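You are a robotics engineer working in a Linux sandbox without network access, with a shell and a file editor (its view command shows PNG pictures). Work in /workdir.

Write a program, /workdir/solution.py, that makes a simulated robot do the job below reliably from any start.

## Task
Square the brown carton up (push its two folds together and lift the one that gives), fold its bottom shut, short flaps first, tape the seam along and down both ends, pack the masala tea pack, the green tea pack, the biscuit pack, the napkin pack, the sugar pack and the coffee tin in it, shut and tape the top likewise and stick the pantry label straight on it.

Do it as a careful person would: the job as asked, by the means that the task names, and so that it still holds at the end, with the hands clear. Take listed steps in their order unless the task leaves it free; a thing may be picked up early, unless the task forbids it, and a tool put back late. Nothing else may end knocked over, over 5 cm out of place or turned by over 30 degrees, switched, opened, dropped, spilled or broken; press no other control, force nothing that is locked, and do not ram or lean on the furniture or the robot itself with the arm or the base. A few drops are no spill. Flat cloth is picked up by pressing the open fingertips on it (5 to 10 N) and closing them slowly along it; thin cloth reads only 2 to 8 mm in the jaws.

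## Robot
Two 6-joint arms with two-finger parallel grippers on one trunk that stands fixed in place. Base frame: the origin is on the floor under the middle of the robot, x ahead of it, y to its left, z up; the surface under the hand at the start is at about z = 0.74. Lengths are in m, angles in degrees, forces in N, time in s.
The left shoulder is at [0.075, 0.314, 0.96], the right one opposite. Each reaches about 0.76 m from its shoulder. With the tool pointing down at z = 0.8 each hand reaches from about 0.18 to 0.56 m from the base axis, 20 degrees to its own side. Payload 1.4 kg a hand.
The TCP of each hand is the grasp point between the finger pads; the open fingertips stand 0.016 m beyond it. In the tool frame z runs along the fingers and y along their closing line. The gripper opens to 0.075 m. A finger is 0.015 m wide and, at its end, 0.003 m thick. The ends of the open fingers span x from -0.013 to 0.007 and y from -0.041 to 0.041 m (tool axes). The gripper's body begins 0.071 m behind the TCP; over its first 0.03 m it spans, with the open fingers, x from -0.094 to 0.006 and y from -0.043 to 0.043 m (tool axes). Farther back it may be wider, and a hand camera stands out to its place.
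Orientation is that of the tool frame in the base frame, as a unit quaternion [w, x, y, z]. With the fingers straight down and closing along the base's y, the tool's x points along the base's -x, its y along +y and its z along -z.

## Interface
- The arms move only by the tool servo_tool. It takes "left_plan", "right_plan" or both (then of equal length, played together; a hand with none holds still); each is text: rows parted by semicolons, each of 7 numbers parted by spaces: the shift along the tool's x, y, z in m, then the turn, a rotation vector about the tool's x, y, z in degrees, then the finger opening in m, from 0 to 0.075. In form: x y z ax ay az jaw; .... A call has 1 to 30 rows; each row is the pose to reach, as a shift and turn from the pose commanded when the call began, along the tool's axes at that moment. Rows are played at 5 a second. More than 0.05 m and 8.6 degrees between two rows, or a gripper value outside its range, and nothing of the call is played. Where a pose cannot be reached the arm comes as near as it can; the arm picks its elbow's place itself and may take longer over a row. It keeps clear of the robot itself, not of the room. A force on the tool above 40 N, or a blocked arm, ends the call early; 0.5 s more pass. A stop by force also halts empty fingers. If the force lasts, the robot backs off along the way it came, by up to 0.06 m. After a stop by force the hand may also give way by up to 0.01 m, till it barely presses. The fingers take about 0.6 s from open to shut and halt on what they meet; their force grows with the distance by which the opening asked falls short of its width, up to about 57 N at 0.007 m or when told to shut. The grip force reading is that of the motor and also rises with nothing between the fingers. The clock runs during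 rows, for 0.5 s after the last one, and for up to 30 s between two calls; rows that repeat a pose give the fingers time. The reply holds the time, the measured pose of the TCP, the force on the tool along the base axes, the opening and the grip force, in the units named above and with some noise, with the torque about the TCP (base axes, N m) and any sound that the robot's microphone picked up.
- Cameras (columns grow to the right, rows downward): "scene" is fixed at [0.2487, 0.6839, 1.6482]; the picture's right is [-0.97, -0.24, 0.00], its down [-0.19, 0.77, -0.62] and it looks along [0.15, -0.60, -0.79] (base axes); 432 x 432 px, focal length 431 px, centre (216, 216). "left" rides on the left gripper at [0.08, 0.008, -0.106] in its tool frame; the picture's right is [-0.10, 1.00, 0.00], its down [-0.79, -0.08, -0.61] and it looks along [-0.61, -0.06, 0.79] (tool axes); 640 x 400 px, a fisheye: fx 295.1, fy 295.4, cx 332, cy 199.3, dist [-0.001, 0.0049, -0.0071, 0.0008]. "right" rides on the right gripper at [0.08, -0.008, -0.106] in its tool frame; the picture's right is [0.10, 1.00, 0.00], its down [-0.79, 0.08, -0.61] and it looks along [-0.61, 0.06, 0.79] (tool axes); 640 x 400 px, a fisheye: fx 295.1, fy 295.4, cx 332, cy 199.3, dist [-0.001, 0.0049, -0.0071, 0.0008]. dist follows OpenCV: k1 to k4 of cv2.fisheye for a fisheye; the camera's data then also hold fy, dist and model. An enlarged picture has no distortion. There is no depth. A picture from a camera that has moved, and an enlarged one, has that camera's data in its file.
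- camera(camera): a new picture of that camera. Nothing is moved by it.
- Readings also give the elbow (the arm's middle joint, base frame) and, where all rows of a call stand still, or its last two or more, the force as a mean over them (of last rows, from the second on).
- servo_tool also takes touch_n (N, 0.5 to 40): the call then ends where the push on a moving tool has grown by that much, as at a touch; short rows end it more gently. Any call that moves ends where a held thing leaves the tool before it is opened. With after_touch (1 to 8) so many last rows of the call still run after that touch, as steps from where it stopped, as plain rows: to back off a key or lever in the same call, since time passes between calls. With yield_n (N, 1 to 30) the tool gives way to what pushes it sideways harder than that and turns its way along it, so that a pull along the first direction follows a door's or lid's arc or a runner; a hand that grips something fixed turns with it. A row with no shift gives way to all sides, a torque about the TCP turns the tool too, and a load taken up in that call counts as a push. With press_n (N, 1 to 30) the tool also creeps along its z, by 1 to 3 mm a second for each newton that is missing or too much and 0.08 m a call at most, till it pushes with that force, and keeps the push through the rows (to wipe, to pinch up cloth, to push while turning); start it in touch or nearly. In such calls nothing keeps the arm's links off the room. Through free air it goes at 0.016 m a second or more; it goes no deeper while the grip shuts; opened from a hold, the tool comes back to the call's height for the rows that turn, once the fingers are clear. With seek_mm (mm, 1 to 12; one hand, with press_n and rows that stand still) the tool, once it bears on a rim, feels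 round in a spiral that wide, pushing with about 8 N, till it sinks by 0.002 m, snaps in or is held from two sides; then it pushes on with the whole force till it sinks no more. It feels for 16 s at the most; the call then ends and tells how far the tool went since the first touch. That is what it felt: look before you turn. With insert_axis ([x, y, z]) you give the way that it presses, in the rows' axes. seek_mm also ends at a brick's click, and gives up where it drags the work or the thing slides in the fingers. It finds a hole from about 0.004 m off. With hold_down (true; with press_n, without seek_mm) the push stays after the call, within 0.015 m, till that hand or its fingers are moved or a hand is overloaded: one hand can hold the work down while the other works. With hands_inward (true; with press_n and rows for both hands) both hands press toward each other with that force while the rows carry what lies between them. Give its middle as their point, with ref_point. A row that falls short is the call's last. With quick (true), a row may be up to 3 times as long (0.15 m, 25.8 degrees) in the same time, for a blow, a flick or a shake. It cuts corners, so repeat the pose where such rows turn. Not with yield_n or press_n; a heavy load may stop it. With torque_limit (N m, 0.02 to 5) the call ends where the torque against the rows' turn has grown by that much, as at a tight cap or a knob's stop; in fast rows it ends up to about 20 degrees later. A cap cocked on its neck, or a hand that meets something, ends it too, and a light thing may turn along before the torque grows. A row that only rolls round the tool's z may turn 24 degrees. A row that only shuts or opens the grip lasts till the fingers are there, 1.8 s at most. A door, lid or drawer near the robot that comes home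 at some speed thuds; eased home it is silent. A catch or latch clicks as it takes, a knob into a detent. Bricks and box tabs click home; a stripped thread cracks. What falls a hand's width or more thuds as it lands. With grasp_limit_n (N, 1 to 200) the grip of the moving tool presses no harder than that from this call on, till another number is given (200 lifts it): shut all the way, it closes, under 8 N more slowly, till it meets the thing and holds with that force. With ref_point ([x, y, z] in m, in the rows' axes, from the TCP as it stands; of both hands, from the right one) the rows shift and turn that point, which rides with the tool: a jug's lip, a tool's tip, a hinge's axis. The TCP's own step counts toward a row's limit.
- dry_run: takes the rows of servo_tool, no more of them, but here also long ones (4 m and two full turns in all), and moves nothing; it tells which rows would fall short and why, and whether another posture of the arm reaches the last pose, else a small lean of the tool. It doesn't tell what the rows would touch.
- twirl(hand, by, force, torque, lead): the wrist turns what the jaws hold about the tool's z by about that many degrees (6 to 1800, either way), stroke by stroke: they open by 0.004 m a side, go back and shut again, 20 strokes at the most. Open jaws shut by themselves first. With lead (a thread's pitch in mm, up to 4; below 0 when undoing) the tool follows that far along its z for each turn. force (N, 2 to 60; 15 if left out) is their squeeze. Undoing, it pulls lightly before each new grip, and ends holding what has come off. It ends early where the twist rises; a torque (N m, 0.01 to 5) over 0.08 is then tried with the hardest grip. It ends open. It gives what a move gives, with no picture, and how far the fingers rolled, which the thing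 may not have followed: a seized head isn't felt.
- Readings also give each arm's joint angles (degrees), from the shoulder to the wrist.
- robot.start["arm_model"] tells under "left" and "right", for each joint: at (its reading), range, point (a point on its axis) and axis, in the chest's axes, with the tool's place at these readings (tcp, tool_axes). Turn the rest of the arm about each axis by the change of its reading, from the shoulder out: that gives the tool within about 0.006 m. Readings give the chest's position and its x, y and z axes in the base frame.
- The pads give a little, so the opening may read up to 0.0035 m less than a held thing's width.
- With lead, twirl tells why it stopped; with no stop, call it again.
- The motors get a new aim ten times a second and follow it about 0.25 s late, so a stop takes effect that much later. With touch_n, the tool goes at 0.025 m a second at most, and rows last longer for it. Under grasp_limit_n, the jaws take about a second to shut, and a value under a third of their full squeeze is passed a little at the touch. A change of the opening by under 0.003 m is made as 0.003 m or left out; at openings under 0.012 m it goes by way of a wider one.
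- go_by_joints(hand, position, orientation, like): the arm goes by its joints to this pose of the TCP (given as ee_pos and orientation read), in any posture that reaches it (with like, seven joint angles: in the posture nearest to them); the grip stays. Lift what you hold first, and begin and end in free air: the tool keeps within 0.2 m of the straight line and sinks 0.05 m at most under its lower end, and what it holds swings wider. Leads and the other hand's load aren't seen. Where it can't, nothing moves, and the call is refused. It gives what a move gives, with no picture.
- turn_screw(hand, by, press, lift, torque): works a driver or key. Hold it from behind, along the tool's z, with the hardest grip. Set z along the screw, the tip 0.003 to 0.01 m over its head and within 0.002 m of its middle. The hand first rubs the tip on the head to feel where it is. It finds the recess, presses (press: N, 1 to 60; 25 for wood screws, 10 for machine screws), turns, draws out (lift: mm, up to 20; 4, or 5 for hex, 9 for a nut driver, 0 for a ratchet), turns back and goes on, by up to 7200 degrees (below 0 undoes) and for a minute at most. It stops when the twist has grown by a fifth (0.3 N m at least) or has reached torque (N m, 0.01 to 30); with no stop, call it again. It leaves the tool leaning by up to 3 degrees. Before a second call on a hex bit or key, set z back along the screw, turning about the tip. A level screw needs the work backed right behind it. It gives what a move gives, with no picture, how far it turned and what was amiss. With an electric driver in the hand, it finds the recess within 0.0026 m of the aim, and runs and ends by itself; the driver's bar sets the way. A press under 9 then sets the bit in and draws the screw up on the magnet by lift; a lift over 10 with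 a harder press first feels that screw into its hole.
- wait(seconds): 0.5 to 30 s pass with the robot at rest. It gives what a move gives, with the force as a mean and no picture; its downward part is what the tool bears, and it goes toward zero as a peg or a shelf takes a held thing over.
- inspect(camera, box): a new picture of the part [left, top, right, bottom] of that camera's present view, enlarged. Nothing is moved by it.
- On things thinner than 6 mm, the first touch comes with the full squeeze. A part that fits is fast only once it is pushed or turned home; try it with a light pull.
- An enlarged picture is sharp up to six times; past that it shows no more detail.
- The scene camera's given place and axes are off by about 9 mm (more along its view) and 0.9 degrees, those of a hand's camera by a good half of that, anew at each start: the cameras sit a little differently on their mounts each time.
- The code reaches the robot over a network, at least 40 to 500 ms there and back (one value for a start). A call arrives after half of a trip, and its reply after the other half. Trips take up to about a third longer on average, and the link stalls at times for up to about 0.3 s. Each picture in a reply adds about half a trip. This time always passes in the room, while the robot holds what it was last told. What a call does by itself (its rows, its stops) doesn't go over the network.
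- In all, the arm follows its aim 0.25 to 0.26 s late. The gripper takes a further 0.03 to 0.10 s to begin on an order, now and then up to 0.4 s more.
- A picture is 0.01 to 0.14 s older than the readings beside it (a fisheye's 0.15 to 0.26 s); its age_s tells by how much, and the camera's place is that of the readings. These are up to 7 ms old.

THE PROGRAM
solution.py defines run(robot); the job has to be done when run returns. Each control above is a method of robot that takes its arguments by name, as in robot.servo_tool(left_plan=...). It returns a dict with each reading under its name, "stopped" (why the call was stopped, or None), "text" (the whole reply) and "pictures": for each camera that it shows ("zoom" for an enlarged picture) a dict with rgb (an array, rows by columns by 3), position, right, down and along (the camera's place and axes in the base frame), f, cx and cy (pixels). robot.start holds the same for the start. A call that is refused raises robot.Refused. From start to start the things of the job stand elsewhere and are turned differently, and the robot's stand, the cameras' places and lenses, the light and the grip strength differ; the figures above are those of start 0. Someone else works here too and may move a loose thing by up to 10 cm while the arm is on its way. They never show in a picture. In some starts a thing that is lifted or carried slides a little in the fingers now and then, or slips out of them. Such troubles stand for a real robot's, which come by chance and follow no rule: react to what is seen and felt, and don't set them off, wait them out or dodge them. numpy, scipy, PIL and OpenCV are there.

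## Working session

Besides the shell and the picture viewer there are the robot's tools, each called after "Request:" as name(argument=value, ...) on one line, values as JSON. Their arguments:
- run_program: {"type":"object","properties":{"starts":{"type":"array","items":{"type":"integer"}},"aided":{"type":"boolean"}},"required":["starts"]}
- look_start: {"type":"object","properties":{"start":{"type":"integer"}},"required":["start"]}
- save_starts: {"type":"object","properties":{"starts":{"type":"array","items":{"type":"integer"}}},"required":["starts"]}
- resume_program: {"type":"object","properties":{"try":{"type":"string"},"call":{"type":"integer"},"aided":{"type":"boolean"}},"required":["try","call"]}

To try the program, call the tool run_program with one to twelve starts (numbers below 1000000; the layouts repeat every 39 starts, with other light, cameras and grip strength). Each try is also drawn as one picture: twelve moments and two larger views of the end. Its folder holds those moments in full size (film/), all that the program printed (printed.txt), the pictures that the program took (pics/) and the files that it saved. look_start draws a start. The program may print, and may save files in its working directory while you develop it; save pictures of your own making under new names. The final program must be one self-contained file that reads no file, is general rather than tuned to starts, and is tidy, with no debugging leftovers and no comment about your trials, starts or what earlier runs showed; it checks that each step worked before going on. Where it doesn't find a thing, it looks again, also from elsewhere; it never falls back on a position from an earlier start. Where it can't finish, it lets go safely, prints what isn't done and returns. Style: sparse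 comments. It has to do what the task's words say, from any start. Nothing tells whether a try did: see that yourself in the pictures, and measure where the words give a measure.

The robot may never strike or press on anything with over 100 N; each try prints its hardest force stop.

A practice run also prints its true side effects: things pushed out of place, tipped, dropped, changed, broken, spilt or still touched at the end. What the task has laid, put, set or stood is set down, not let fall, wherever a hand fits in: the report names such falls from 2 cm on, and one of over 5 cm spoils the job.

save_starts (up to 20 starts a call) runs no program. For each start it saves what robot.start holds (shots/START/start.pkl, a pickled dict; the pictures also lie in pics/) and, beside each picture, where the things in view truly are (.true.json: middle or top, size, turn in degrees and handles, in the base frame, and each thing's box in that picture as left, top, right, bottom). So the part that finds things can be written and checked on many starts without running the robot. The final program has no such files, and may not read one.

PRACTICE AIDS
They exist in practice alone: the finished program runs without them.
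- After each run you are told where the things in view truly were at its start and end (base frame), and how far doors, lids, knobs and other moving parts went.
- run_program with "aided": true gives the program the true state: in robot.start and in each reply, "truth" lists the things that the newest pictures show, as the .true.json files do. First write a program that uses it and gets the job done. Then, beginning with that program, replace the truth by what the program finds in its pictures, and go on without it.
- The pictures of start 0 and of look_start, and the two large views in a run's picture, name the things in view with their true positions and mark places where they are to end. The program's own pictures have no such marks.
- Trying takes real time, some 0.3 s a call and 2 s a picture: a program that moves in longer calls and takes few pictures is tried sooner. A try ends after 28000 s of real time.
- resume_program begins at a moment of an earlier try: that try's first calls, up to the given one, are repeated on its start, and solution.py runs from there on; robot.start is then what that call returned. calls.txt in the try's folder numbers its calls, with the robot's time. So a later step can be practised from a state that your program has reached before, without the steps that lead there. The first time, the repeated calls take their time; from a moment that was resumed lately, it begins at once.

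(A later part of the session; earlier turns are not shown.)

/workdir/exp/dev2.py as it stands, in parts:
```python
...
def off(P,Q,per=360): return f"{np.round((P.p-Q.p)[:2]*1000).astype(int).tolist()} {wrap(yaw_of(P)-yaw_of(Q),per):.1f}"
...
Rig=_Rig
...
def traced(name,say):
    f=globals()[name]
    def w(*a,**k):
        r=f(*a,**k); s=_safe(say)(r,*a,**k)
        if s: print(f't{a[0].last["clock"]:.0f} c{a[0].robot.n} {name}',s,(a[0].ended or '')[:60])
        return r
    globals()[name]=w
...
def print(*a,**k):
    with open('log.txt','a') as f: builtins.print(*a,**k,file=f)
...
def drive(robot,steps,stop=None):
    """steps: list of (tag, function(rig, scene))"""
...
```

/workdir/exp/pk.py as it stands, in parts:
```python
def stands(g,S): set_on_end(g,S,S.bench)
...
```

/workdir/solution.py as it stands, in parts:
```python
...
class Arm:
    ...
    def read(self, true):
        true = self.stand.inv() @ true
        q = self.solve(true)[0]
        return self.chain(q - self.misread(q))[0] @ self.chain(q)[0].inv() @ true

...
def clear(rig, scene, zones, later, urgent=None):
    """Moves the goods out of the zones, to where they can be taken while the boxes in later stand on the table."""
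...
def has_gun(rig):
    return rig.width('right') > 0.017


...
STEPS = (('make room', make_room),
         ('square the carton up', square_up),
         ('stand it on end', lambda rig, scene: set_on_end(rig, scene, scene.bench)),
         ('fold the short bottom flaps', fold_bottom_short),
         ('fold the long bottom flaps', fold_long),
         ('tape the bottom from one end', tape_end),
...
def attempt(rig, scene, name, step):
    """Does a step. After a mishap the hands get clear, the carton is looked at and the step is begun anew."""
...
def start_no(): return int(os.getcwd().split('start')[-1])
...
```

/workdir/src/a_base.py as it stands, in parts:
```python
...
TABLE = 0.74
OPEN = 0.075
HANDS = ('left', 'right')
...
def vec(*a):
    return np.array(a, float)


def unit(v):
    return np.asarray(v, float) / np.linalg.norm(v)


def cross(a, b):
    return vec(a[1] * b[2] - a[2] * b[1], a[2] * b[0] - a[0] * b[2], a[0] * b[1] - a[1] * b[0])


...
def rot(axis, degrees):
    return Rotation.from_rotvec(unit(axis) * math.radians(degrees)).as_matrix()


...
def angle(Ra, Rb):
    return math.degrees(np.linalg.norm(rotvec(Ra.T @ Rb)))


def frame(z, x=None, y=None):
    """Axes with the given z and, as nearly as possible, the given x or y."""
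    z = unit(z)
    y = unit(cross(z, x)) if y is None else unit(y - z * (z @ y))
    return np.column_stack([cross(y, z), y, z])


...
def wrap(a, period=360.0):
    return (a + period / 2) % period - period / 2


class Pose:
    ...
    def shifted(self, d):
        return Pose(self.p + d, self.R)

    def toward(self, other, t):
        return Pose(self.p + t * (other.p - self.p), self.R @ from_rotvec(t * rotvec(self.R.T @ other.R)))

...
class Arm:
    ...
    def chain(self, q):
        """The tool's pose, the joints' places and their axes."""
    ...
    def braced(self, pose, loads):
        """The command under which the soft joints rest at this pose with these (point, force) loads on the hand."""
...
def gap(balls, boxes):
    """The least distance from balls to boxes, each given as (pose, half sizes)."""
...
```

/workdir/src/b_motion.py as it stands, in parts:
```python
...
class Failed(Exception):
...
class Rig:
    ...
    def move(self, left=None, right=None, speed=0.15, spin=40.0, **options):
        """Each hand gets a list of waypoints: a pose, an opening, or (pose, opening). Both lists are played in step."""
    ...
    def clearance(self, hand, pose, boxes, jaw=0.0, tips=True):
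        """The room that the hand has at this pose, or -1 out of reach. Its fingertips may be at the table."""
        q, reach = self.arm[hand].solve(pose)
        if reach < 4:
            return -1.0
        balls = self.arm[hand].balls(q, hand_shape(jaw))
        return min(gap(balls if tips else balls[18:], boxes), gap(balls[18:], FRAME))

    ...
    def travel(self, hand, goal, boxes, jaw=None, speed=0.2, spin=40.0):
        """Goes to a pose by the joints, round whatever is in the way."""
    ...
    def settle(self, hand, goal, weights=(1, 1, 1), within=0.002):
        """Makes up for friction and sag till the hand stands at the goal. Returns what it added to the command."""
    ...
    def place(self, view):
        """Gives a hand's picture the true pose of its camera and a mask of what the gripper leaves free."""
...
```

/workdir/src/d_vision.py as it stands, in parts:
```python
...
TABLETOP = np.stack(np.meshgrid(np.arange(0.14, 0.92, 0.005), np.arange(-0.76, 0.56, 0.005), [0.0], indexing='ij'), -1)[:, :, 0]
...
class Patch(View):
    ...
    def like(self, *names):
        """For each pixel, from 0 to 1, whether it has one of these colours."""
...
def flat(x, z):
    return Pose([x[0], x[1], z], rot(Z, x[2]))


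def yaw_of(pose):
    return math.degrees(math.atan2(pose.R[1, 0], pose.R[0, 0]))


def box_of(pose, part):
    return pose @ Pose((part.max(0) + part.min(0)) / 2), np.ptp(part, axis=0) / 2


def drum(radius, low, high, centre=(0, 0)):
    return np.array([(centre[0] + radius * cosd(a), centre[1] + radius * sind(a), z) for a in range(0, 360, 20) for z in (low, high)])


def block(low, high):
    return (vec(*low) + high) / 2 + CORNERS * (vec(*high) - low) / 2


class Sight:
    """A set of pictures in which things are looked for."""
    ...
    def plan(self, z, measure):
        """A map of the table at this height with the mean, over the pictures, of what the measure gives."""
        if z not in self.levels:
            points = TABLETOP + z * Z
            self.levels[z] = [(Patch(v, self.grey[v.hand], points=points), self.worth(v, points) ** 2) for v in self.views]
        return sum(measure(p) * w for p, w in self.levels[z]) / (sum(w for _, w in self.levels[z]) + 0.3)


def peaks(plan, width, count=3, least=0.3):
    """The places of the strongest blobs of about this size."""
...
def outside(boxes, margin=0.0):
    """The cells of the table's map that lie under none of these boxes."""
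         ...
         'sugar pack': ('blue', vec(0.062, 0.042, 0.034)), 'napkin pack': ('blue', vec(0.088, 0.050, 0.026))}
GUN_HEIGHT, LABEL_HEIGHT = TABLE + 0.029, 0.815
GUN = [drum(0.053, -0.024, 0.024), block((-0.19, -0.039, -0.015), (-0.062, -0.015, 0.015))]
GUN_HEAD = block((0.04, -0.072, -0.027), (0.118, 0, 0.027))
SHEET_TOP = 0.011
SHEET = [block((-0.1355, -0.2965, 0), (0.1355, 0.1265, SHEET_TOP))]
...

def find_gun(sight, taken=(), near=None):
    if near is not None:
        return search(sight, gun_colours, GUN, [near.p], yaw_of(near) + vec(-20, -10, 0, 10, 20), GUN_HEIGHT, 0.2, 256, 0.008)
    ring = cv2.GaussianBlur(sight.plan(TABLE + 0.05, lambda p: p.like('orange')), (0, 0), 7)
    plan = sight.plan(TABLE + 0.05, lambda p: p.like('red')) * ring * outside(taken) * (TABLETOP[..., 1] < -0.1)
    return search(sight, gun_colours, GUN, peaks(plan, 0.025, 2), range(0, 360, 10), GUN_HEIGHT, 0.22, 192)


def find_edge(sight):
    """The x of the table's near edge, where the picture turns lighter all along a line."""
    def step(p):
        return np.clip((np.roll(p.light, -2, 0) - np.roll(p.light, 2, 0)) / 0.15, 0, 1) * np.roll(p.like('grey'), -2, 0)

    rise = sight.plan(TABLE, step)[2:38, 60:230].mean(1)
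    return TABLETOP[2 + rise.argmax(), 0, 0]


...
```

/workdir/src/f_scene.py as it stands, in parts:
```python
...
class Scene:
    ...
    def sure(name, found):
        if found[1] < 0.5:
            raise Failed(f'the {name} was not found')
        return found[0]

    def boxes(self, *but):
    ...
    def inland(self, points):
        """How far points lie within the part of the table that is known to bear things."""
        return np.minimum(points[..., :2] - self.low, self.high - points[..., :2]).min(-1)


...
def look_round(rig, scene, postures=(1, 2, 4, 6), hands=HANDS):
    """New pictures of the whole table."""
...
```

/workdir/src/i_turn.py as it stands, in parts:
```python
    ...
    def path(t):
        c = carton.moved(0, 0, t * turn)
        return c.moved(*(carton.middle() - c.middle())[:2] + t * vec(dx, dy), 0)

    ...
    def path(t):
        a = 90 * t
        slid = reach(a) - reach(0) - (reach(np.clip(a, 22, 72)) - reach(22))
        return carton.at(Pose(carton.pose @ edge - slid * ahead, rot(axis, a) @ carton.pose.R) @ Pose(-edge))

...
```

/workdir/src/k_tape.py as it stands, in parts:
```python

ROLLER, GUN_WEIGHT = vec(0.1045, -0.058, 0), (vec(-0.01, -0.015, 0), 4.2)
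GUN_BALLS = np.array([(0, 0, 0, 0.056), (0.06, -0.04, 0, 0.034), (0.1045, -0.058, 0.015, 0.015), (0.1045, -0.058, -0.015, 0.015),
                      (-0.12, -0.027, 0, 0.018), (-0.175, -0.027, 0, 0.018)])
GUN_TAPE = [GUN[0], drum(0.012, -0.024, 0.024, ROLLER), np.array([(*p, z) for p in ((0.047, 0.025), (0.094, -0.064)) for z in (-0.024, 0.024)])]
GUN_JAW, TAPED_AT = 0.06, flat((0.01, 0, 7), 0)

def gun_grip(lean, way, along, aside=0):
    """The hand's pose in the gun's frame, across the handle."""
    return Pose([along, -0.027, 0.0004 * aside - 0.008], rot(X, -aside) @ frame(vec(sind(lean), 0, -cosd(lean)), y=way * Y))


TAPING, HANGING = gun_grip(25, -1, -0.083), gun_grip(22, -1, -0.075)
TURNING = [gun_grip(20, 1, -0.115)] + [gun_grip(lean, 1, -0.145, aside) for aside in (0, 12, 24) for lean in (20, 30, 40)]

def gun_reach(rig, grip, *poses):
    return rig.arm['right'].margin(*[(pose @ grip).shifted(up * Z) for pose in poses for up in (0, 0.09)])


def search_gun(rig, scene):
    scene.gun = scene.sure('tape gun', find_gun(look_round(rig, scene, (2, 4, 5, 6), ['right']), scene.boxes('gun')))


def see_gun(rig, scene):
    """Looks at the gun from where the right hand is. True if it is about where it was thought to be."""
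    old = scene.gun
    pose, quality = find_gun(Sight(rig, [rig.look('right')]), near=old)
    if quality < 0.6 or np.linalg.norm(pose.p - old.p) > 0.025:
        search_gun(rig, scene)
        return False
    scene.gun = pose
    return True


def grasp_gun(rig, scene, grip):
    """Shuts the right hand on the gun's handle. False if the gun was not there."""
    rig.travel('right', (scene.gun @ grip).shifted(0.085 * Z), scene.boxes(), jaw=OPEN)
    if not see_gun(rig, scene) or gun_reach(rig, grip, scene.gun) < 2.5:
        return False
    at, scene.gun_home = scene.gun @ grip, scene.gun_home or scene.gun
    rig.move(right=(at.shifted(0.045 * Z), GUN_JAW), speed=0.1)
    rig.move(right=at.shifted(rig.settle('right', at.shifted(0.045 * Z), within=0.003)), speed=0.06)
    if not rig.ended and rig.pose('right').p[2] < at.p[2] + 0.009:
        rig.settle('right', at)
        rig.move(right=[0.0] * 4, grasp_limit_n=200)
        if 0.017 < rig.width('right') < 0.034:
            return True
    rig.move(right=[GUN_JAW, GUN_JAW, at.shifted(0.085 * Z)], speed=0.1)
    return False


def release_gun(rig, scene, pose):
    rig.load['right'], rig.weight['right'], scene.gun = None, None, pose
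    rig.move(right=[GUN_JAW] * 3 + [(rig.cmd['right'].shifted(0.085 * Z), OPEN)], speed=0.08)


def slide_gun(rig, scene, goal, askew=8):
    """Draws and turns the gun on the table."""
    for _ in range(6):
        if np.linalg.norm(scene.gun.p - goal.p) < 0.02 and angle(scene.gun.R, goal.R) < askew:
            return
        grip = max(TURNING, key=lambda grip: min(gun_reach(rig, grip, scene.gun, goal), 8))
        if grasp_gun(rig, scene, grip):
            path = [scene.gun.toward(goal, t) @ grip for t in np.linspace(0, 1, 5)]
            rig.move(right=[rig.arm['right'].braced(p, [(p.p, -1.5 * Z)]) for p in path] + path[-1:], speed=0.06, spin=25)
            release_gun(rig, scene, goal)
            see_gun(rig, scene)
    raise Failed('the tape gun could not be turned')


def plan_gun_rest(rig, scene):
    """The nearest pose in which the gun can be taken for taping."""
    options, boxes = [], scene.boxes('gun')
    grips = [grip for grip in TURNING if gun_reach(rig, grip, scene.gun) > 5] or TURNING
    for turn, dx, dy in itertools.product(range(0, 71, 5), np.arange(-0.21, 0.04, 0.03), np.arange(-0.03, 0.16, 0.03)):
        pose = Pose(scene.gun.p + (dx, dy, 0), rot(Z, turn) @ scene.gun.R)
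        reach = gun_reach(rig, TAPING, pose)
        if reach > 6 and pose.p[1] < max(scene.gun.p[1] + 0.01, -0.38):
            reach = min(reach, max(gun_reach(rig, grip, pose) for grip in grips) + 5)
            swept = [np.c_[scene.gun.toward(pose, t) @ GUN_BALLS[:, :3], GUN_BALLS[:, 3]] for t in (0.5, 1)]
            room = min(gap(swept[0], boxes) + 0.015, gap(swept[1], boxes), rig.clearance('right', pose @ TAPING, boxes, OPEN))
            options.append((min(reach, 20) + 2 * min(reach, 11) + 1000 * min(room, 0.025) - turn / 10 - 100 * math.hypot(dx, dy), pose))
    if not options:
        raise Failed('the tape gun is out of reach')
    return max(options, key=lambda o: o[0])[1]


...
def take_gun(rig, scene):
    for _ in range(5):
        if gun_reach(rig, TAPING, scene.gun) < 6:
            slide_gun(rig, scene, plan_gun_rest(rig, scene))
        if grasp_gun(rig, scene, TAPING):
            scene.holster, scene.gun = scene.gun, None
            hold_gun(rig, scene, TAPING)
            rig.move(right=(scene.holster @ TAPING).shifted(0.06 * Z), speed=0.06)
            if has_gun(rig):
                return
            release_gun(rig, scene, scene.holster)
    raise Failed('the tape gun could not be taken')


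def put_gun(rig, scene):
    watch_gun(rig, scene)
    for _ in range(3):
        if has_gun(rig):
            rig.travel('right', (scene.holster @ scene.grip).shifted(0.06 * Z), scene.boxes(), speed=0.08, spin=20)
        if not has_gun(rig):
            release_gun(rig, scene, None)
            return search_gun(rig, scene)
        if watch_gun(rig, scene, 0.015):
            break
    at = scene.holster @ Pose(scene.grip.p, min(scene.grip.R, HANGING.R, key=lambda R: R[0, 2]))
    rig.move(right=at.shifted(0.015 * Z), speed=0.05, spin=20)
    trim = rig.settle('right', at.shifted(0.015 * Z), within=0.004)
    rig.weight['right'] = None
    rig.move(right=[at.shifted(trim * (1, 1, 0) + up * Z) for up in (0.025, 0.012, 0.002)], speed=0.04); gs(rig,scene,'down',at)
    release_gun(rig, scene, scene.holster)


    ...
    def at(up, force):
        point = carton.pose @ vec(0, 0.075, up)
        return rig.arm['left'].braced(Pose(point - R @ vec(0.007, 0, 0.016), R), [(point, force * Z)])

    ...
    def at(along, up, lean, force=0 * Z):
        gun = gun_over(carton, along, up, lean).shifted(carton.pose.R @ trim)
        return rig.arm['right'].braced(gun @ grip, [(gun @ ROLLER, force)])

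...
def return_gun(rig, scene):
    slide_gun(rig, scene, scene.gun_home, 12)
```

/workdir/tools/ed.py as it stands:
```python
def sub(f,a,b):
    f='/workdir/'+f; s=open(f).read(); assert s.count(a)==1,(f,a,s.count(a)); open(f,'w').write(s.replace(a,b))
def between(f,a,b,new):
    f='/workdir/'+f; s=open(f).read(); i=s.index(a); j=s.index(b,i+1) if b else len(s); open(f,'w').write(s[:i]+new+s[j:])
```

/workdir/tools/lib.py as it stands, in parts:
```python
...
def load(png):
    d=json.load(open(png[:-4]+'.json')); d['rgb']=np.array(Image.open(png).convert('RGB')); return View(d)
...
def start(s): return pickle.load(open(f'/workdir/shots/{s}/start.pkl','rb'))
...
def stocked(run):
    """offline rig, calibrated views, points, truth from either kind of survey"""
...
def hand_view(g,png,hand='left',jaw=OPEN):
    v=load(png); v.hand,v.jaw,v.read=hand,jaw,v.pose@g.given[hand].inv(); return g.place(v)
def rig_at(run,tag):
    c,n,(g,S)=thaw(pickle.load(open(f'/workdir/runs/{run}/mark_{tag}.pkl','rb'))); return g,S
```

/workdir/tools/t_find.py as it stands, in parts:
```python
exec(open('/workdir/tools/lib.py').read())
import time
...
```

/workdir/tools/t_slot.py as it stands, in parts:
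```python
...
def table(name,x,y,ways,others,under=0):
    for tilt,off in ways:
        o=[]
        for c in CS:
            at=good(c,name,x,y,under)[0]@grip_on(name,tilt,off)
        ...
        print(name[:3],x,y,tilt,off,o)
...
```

View /tmp/m.png

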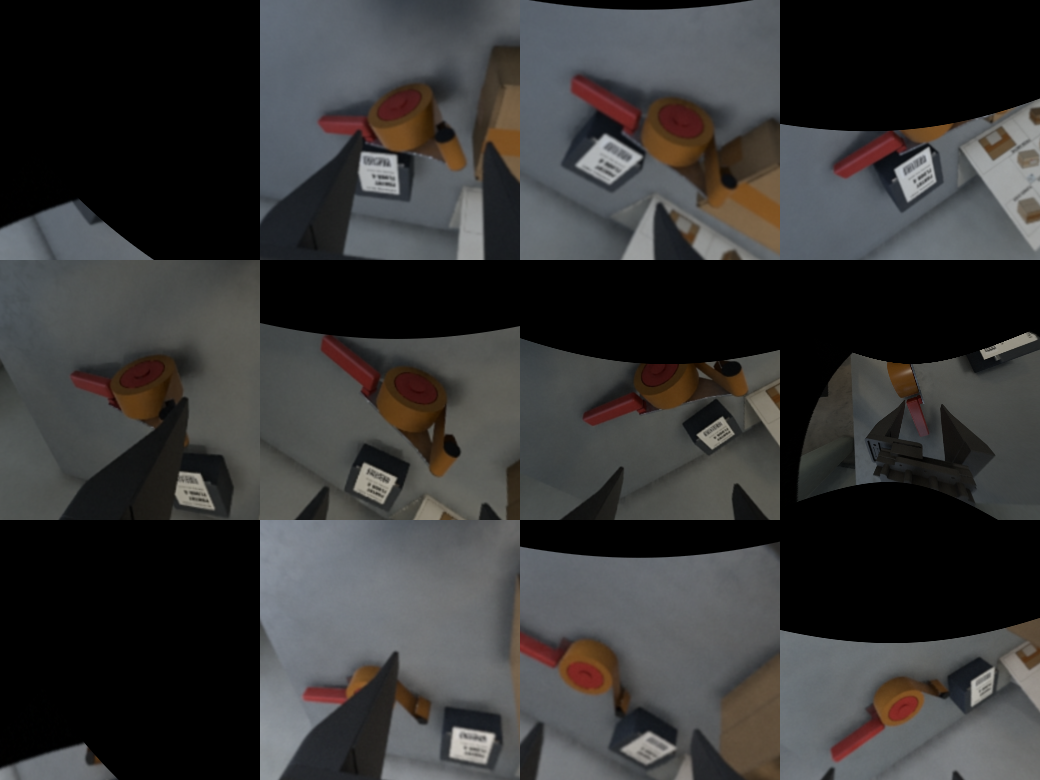

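```bash
cd /workdir; cp -r src /tmp/src_before_gun; python3 - <<'E'
import sys; sys.path.insert(0,'/workdir/tools')
from ed import *
sub('src/d_vision.py',"""GUN_HEIGHT, LABEL_HEIGHT = TABLE + 0.029, 0.815
""","""LABEL_HEIGHT, ROLLER = 0.815, vec(0.1045, -0.058, 0)
""")
sub('src/d_vision.py',"""GUN_HEAD = block((0.04, -0.072, -0.027), (0.118, 0, 0.027))
""","""GUN_HEAD = block((0.04, -0.072, -0.029), (0.118, 0, 0.027))
GUN_TAPE = [GUN[0], drum(0.012, -0.024, 0.024, ROLLER), np.array([(*p, z) for p in ((0.047, 0.025), (0.094, -0.064)) for z in (-0.024, 0.024)])]
# The gun rests on its side plate, on its face, on roll and handle, or on roller and handle.
GUN_RESTS = [np.eye(3), rot(X, 180), rot(Y, -20.7) @ rot(X, -90), rot(Y, -6) @ rot(X, 90)]
""")
between('src/d_vision.py',"def find_gun(","def find_edge(",'''def grounded(place, R):
    """The gun with these axes, touching the table, with its roll over this place."""
    return Pose([*place[:2], TABLE - (np.vstack(GUN + [GUN_HEAD]) @ R[2]).min()], R)


def find_gun(sight, taken=(), near=None, fallen=False):
    def fit(R, shape, places, yaws, *detail):
        pose, quality = search(sight, gun_colours, [part @ R.T for part in shape], places, yaws, grounded(0 * Z, R).p[2], *detail)
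        return Pose(pose.p, pose.R @ R), quality

    if near is not None:
        return fit(rot(Z, -yaw_of(near)) @ near.R, GUN, [near.p], yaw_of(near) + vec(-20, -10, 0, 10, 20), 0.2, 256, 0.008)
    red, orange = (sight.plan(TABLE + 0.05, lambda p: p.like(colour)) for colour in ('red', 'orange'))
    free = outside(taken) * (TABLETOP[..., 1] < -0.1)
    if fallen:
        places = peaks((orange + 0.5 * red) * free, 0.035, 2, 0.5)
        return max((fit(R, GUN + GUN_TAPE[1:], places, range(0, 360, 10), 0.22, 192) for R in GUN_RESTS), key=lambda f: f[1])
    return fit(GUN_RESTS[0], GUN, peaks(red * cv2.GaussianBlur(orange, (0, 0), 7) * free, 0.025, 2), range(0, 360, 10), 0.22, 192)


''')
sub('src/k_tape.py',"""ROLLER, GUN_WEIGHT = vec(0.1045, -0.058, 0), (vec(-0.01, -0.015, 0), 4.2)""","""GUN_WEIGHT = vec(-0.01, -0.015, 0), 4.2""")
between('src/k_tape.py',"GUN_TAPE = [GUN[0]","GUN_JAW, TAPED_AT","")
E
grep -n "GUN_HEIGHT" src/*.py exp/dev*.py; grep -n "SURVEY" src/c_calibrate.py | head -3; sed -n 1,14p src/c_calibrate.py
cat > tools/t_gunfind.py <<'E'
import sys,time; sys.path.insert(0,'/workdir/tools')
from lib import *; import lib
def pics(run,lo,hand='right'): return [f for f in sorted(glob.glob(f'runs/{run}/pics/*_{hand}.png'),key=lambda f:int(f.split('/')[-1].split('_')[0])) if int(f.split('/')[-1].split('_')[0])>=lo]
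_s=search; Q=[]
def search(*a,**k):
    r=_s(*a,**k); Q.append(f'{r[1]:.2f}@{yaw_of(r[0]):.0f}'); return r
lib.search=search
def state(P): return 'ABCD'[int(np.argmax([R[2]@P.R[2] for R in GUN_RESTS]))]
if __name__=='__main__':
  for run,tag,lo in (('109_start126','half2',1001),('109_start131','half',544),('109_start132','flaps',384)):
    g,S=rig_at(run,tag); s=Sight(g,[hand_view(g,f,'right') for f in pics(run,lo)[:4]]); Q.clear(); t=time.time()
    P,q=find_gun(s,S.boxes('gun'),fallen=True); print(run,state(P),P.p.round(3),round(yaw_of(P)),Q,round(time.time()-t,1),'holster',S.holster and (S.holster.p.round(2),round(yaw_of(S.holster))))
  for run in '109_start120 109_start130 109_start140 106_start97 106_start105 106_start110 106_start115'.split():
    g,views,pts,T=stocked(run); _,S=rig_at(run,'stock'); s=Sight(g,[views[7+k] for k in (2,4,5,6)]); Q.clear()
    P,q=find_gun(s,S.boxes('gun'),fallen=True); print(run,state(P),off(P,S.gun),Q)
E
python3 tools/t_gunfind.py
```

```text
3:SURVEY = [(0.24, -0.01, 1.08, -15, 30, -45), (0.25, -0.04, 1.11, -45, 30, -30), (0.40, -0.02, 1.08, -30, 30, 0),
143:        rig.travel(hand, sided(hand, *SURVEY[-1]), UNKNOWN, jaw=OPEN)
145:        for posture in SURVEY:


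SURVEY = [(0.24, -0.01, 1.08, -15, 30, -45), (0.25, -0.04, 1.11, -45, 30, -30), (0.40, -0.02, 1.08, -30, 30, 0),
          (0.37, 0.12, 0.90, -30, 60, 45), (0.23, 0.24, 1.02, 15, 10, 15), (0.24, 0.43, 1.09, 0, 30, 30),
          (0.31, 0.46, 1.01, -15, 40, -45)]
UNKNOWN = [(Pose([0.5, 0, 0.75]), vec(0.4, 0.9, 0.07)), (Pose([0.86, 0, 0.9]), vec(0.32, 0.9, 0.13))]


def sided(hand, x, y, z, azimuth, tilt, roll):
    """A pose of the left hand, or its mirror image for the right one."""
    s = 1 if hand == 'left' else -1
    return Pose([x, s * y, z], leaned(s * azimuth, tilt, s * roll))


109_start126 C [ 0.389 -0.27   0.793] 114 ['0.65@91', '0.39@-89', '0.81@114', '0.64@116'] 0.4 holster (array([ 0.44, -0.51,  0.77]), 27)
109_start131 C [ 0.408 -0.403  0.793] 100 ['0.65@78', '0.60@100', '0.81@100', '0.63@104'] 0.5 holster (array([ 0.51, -0.55,  0.77]), 35)
109_start132 A [ 0.564 -0.399  0.769] 97 ['0.83@97', '0.65@-97', '0.66@122', '0.52@123'] 0.5 holster None
109_start120 A [-4, 3] 1.2 ['0.91@14', '0.75@180', '0.64@179', '0.59@31']
109_start130 A [-1, -1] -0.1 ['0.90@28', '0.73@-168', '0.69@44', '0.66@45']
109_start140 A [-1, 0] -0.1 ['0.89@10', '0.77@175', '0.61@172', '0.62@26']
106_start97 A [-3, -1] -0.8 ['0.89@10', '0.71@173', '0.57@155', '0.64@29']
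106_start105 A [-4, 2] 0.3 ['0.87@-2', '0.76@164', '0.45@156', '0.62@14']
106_start110 A [-3, -3] -1.7 ['0.86@14', '0.68@177', '0.63@36', '0.60@40']
106_start115 A [0, 1] 0.5 ['0.86@17', '0.70@-179', '0.64@33', '0.71@33']
```

```bash
cd /workdir; python3 - <<'E'
import sys; sys.path.insert(0,'/workdir/tools')
from ed import *
f='src/k_tape.py'
between(f,"def search_gun(","def see_gun(",'''def search_gun(rig, scene):
    for postures, hands in (((2, 4, 5, 6), ['right']), ((0, 1, 3, 5, 6), HANDS)):
        found = find_gun(look_round(rig, scene, postures, hands), scene.boxes('gun'), fallen=scene.holster is not None)
        if found[1] > 0.7:
            break
    scene.gun = scene.sure('tape gun', found)


''')
between(f,"def grasp_gun(","def plan_gun_rest(",'''def grasp_gun(rig, scene, grip):
    """Shuts the right hand on the gun's handle or roll. False if the gun was not there."""
    rig.travel('right', (scene.gun @ grip).shifted(0.085 * Z), scene.boxes(), jaw=OPEN)
    if not see_gun(rig, scene) or gun_reach(rig, grip, scene.gun) < 2.5:
        return False
    at, scene.gun_home = scene.gun @ grip, scene.gun_home or scene.gun
    width, jaw = (0.05, OPEN) if stands(scene.gun) else (0.025, 0.06)
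    rig.move(right=(at.shifted(0.045 * Z), jaw), speed=0.1)
    rig.move(right=at.shifted(rig.settle('right', at.shifted(0.045 * Z), within=0.003)), speed=0.06)
    if not rig.ended and rig.pose('right').p[2] < at.p[2] + 0.009:
        rig.settle('right', at)
        rig.move(right=[0.0] * 4, grasp_limit_n=200)
        if abs(rig.width('right') - width) < 0.009:
            return True
    rig.move(right=[jaw, jaw, at.shifted(0.085 * Z)], speed=0.1)
    return False


def release_gun(rig, scene, pose, away=Z):
    rig.load['right'], rig.weight['right'], scene.gun = None, None, pose
    rig.move(right=[min(OPEN, rig.width('right') + 0.037)] * 3 + [(rig.cmd['right'].shifted(0.085 * away), OPEN)], speed=0.08)


def gun_path(start, goal, tip=0):
    """The gun's poses as it slides to a goal and is then tipped sideways by this angle."""
    count = 5 + int(angle(start.R, goal.R) / 30 + np.linalg.norm(goal.p - start.p) / 0.06)
    ahead = unit(goal.R[:, 0] * (1, 1, 0))
    tipping = [grounded(goal.p + 0.0008 * a * cross(ahead, Z), rot(ahead, a) @ goal.R) for a in np.linspace(0, tip, 5) if a]
    return [start.toward(goal, t) for t in np.linspace(0, 1, count)] + tipping


def draw_gun(rig, scene, grip, goal, tip=0):
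    if grasp_gun(rig, scene, grip):
        path = gun_path(scene.gun, goal, tip)
        poses = [pose @ grip for pose in path]
        rig.move(right=[rig.arm['right'].braced(p, [(p.p, -1.5 * Z)]) for p in poses] + poses[-1:], speed=0.06, spin=25)
        release_gun(rig, scene, path[-1], -poses[-1].R[:, 2] if tip else Z)
        (search_gun if tip else see_gun)(rig, scene)


def slide_gun(rig, scene, goal, askew=8):
    """Draws and turns the gun on the table."""
    for _ in range(6):
        if np.linalg.norm(scene.gun.p - goal.p) < 0.02 and angle(scene.gun.R, goal.R) < askew:
            return
        draw_gun(rig, scene, max(TURNING, key=lambda grip: min(gun_reach(rig, grip, scene.gun, goal), 8)), goal)
    raise Failed('the tape gun could not be turned')


def gun_grips(gun):
    """Grips across the roll of a gun that stands, or across the handle of one that lies."""
    if stands(gun):
        ups = [rot(Z, lean) @ gun.R[2] for lean in (0, 15, -15, 30, -30, 45, -45)]
        return [Pose(0.03 * up - 0.002 * Z, frame(-up, y=way * Z)) for up in ups for way in (1, -1)]
    side = Pose(-0.027 * Y, rot(X, 180 * (gun.R[2, 2] < 0))) @ Pose(0.027 * Y)
    return [side @ gun_grip(lean, way, along, aside)
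            for aside, along, lean, way in itertools.product((0, 12, -12, 24, -24), (-0.115, -0.145), (15, 0, 30, -15, -30), (1, -1))]


def plan_recovery(rig, scene):
    """The grip, goal and tipping angle with which a fallen gun comes nearest to how it lay before."""
    gun, home, boxes, random = scene.gun, scene.holster, scene.boxes('gun'), np.random.default_rng(0)
    itself = [box_of(gun, part) for part in (GUN_HEAD, GUN[stands(gun)])]
    grips = [grip for grip in gun_grips(gun) if gun_reach(rig, grip, gun) > 6
             and all(rig.clearance('right', (gun @ grip).shifted(up * Z), boxes + itself, OPEN) > 0.005 for up in (0, 0.05, 0.085))]
    tips = (math.copysign(40, -gun.R[2, 1]),) if stands(gun) else (80, -80) if gun.R[2, 2] < 0 else ()
    way = vec(*(home.p - gun.p)[:2], wrap(yaw_of(home) - yaw_of(gun)))
    steps = [way] + [way * random.random() + random.normal(size=3) * (0.05, 0.05, 40) * random.uniform(0.2, 1.5) for _ in range(400)]
    options = []
    for step, tip in itertools.product(steps, (0, *tips)):
        goal = Pose(gun.p + step * (1, 1, 0), rot(Z, step[2]) @ gun.R)
        end = gun_path(goal, goal, 90 * np.sign(tip))[-1]
        options.append((np.linalg.norm(end.p - home.p) + abs(wrap(yaw_of(end) - yaw_of(home))) / 400 - abs(tip), goal, tip, end))

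    def room(pose):
        return min(gap(np.c_[pose @ GUN_BALLS[:, :3], GUN_BALLS[:, 3]], boxes), scene.inland(pose.p) - 0.03)

    for _, goal, tip, end in sorted(options, key=lambda o: o[0]):
        path = gun_path(gun, goal, tip)[::-1]
        if all(room(pose) > min(room(gun) - 0.003, 0.006) for pose in [end] + path):
            for grip in grips:
                last = path[0] @ grip
                poses = itertools.chain([last.shifted(0.085 * (-last.R[:, 2] if tip else Z))], (pose @ grip for pose in path))
                if all(rig.clearance('right', pose, boxes, OPEN) > 0.005 for pose in poses):
                    return grip, goal, tip
    raise Failed('the tape gun has fallen out of reach')


def recover_gun(rig, scene):
    """Brings a gun that has slipped out of the fingers back to where it was taken from."""
    if scene.gun is None:
        search_gun(rig, scene)
    for _ in range(10):
        if scene.holster is None or np.linalg.norm(scene.gun.p - scene.holster.p) < 0.04 and angle(scene.gun.R, scene.holster.R) < 20:
            return
        draw_gun(rig, scene, *plan_recovery(rig, scene))
    raise Failed('the tape gun could not be brought back')


''')
sub(f,"GUN_JAW, TAPED_AT = 0.06, flat((0.01, 0, 7), 0)","TAPED_AT = flat((0.01, 0, 7), 0)")
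sub(f,"def gun_reach(",'''def stands(gun):
    return bool(abs(gun.R[2, 2]) < 0.5)


def gun_reach(''')
sub(f,"""    for _ in range(5):
        if gun_reach(rig, TAPING""","""    for _ in range(5):
        recover_gun(rig, scene)
        if gun_reach(rig, TAPING""")
sub(f,"""            release_gun(rig, scene, None)
            return search_gun(rig, scene)
""","""            return release_gun(rig, scene, None)
""")
sub(f,"""        put_gun(rig, scene)


def tape_end""","""        put_gun(rig, scene)
        recover_gun(rig, scene)


def tape_end""")
sub(f,"""    slide_gun(rig, scene, scene.gun_home, 12)""","""    recover_gun(rig, scene)
    slide_gun(rig, scene, scene.gun_home, 12)""")
E
grep -n "GUN_JAW\|def stands\|def wrap\|def rot\b\|def rot(" src/*.py; grep -n "\bstands(" src/*.py | grep -v k_tape; sed -n '/^def rot(/,/^$/p;/^def wrap/,/^$/p;/def toward/,/^$/p' src/a_base.py
cat > tools/t_recover.py <<'E'
import sys,time; sys.path.insert(0,'/workdir/tools')
from lib import *; import lib
def state(P): return 'ABCD'[int(np.argmax([R[2]@P.R[2] for R in GUN_RESTS]))]
runs=[f.split('/')[-2] for f in sorted(glob.glob('runs/10[469]_*/mark_half.pkl'))]
bad=0
for seed in range(int(sys.argv[1]),int(sys.argv[2])):
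    rng=np.random.default_rng(seed); run=runs[seed%len(runs)]; g,S=rig_at(run,'half')
    while True:
        t=rng.random(); p=(1-t)*S.holster.p[:2]+t*vec(S.bench.p[0],-.3)+rng.normal(size=2)*.04
        k=rng.integers(4); G=grounded(p,rot(Z,(1-t)*30+t*100+rng.normal()*50)@GUN_RESTS[k])
        if gap(np.c_[G@GUN_BALLS[:,:3],GUN_BALLS[:,3]],S.boxes('gun'))>0 and p[0]>S.low[0]+.02: break
    S.gun=G; s=f'{seed} {run[4:]} {state(G)}{np.round(G.p[:2],2)}{yaw_of(G):.0f}:'; t0=time.time(); ok=False
    try:
        for _ in range(10):
            if np.linalg.norm(S.gun.p-S.holster.p)<.04 and angle(S.gun.R,S.holster.R)<20: ok=True; break
            grip,goal,tip=plan_recovery(g,S); E=gun_path(goal,goal,90*np.sign(tip))[-1]
            S.gun=grounded(E.p+rng.normal(size=3)*(.015 if tip else .003),rot(Z,yaw_of(E)+rng.normal()*(10 if tip else 2))@GUN_RESTS['ABCD'.index(state(E))]); s+=' '+state(S.gun)
    except Failed as e: s+=' FAILED'
    bad+=not ok
    if not ok or len(sys.argv)>3: print(s,np.round(S.gun.p[:2],2),round(yaw_of(S.gun)),'holster',np.round(S.holster.p[:2],2),round(yaw_of(S.holster)),round(time.time()-t0),flush=True)
print('bad',bad)
E
python3 tools/t_recover.py 0 24 v
```

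```text
src/a_base.py:41:def rot(axis, degrees):
src/a_base.py:73:def wrap(a, period=360.0):
src/k_tape.py:18:def stands(gun):
def rot(axis, degrees):
    return Rotation.from_rotvec(unit(axis) * math.radians(degrees)).as_matrix()

def wrap(a, period=360.0):
    return (a + period / 2) % period - period / 2

    def toward(self, other, t):
        return Pose(self.p + t * (other.p - self.p), self.R @ from_rotvec(t * rotvec(self.R.T @ other.R)))

0 start40 A[ 0.45 -0.31]48: A [ 0.53 -0.38] 44 holster [ 0.53 -0.39] 46 0
1 start41 D[ 0.4 -0.4]111: A [ 0.37 -0.49] 18 holster [ 0.39 -0.53] 10 0
2 start45 B[ 0.42 -0.34]138: D A [ 0.47 -0.32] 49 holster [ 0.47 -0.34] 46 1
3 start47 D[ 0.47 -0.41]13: A [ 0.56 -0.44] 31 holster [ 0.59 -0.44] 38 0
4 start50 D[ 0.37 -0.24]14: A [ 0.54 -0.44] 32 holster [ 0.54 -0.47] 36 0
5 start55 C[ 0.33 -0.35]143: A A [ 0.5  -0.51] 29 holster [ 0.49 -0.51] 31 1
6 start56 C[ 0.52 -0.51]4: A A [ 0.54 -0.52] 30 holster [ 0.53 -0.53] 29 0
7 start105 D[ 0.43 -0.41]51: A A [ 0.54 -0.57] 33 holster [ 0.54 -0.57] 32 0
8 start106 C[ 0.44 -0.49]-63: A A [ 0.56 -0.49] 42 holster [ 0.56 -0.5 ] 40 0
9 start110 C[ 0.38 -0.41]148: A A [ 0.47 -0.61] 19 holster [ 0.47 -0.61] 16 1
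10 start112 C[ 0.35 -0.34]84: A A [ 0.54 -0.55] 34 holster [ 0.54 -0.55] 35 1
11 start97 C[ 0.39 -0.43]24: A [ 0.36 -0.5 ] 6 holster [ 0.33 -0.51] 9 0
12 start98 A[ 0.56 -0.4 ]128: A [ 0.57 -0.48] 46 holster [ 0.58 -0.47] 45 0
13 start120 D[ 0.25 -0.27]156: A A [ 0.5  -0.36] 51 holster [ 0.49 -0.37] 51 0
14 start126 B[ 0.33 -0.4 ]71: D A [ 0.43 -0.47] 23 holster [ 0.44 -0.5 ] 25 1
15 start130 A[ 0.47 -0.4 ]98: A [ 0.53 -0.44] 40 holster [ 0.53 -0.44] 43 0
16 start131 C[ 0.44 -0.37]161: A A [ 0.51 -0.55] 35 holster [ 0.51 -0.55] 35 1
17 start140 D[ 0.43 -0.34]-6: A [ 0.54 -0.41] 59 holster [ 0.54 -0.42] 49 0
18 start141 B[ 0.42 -0.36]159: D A A [ 0.54 -0.43] 45 holster [ 0.55 -0.44] 43 1
19 start40 D[ 0.52 -0.33]93: A A [ 0.53 -0.39] 47 holster [ 0.53 -0.39] 46 0
20 start41 A[ 0.42 -0.41]70: A [ 0.39 -0.53] 8 holster [ 0.39 -0.53] 10 0
21 start45 B[ 0.44 -0.38]82: D A [ 0.48 -0.32] 30 holster [ 0.47 -0.34] 46 1
22 start47 B[ 0.46 -0.44]128: C A A [ 0.59 -0.44] 37 holster [ 0.59 -0.44] 38 2
23 start50 C[ 0.43 -0.35]100: A A [ 0.54 -0.47] 36 holster [ 0.54 -0.47] 36 1
bad 0
```

```bash
cd /workdir; cat >> exp/dev2.py <<'E'
def gun_state(P): return 'ABCD'[int(np.argmax([R[2]@P.R[2] for R in GUN_RESTS]))]
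def _gt(g):
    t=g.robot.now.get('red tape gun') or g.robot.T['red tape gun']; return f"truth {t['centre']} yaw {t['yaw']} tilt {t.get('tilt')} handle {t['handles'][0]}"
traced('search_gun',lambda r,g,S: f"{gun_state(S.gun)} mid {np.round(S.gun@vec(-.037,-.0095,0),3).tolist()} {yaw_of(S.gun):.0f} q{GUNQ[-1]:.2f} {_gt(g)}")
traced('plan_recovery',lambda r,g,S: f"{gun_state(S.gun)} -> {np.round(r[1].p[:2],3).tolist()} {yaw_of(r[1]):.0f} tip {r[2]}")
GUNQ=[]
_find_gun=find_gun
def find_gun(*a,**k):
    r=_find_gun(*a,**k); GUNQ.append(r[1]); return r
E
cat > exp/drops.py <<'E'
TAGS='room square stands bshort flaps strip1 half strip2 side upright packed tshort top strip3 half2 strip4 gun label end'.split()
STAGES=[(t,(lambda g,S,n=n,f=f: attempt(g,S,n,globals().get(f.__name__,f)))) for t,(n,f) in zip(TAGS,STEPS)]
STOP=None
RNG=np.random.default_rng(start_no()); BUDGET=[0]
_tape_end=tape_end
def tape_end(g,S):
    BUDGET[0]=2; _tape_end(g,S); BUDGET[0]=0
_smoothed=Rig.smoothed
def _dropping(g,rows):
    rows=_smoothed(g,rows); r=rows.get('right',[])
    if BUDGET[0] and g.weight['right'] is not None and len(r)>14 and has_gun(g) and traceback.extract_stack()[-3].name=='travel' and RNG.random()<.65:
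        BUDGET[0]-=1; k=int(RNG.integers(1,len(r)-4)); print(f'DROP c{g.robot.n} at {k}/{len(r)} from',traceback.extract_stack()[-4].name,np.round(r[k][0].p,2).tolist())
        rows['right']=[(p,.04 if k<=i<k+4 else j) for i,(p,j) in enumerate(r)]+[r[-1]]*3
    return rows
Rig.smoothed=_dropping
def run(robot):
    drive(robot,STAGES,stop=STOP)
E
./mk.sh exp/drops.py; python3 -c "import ast;ast.parse(open('solution.py').read())"; cat mk.sh
```

```text
#!/bin/bash
# mk.sh exp/X.py [stop tag]
cd /workdir; cat src/*.py exp/dev.py exp/dev2.py "$1" > solution.py; [ -n "$2" ] && echo "STOP='$2'" >> solution.py; python3 -m py_compile solution.py
```

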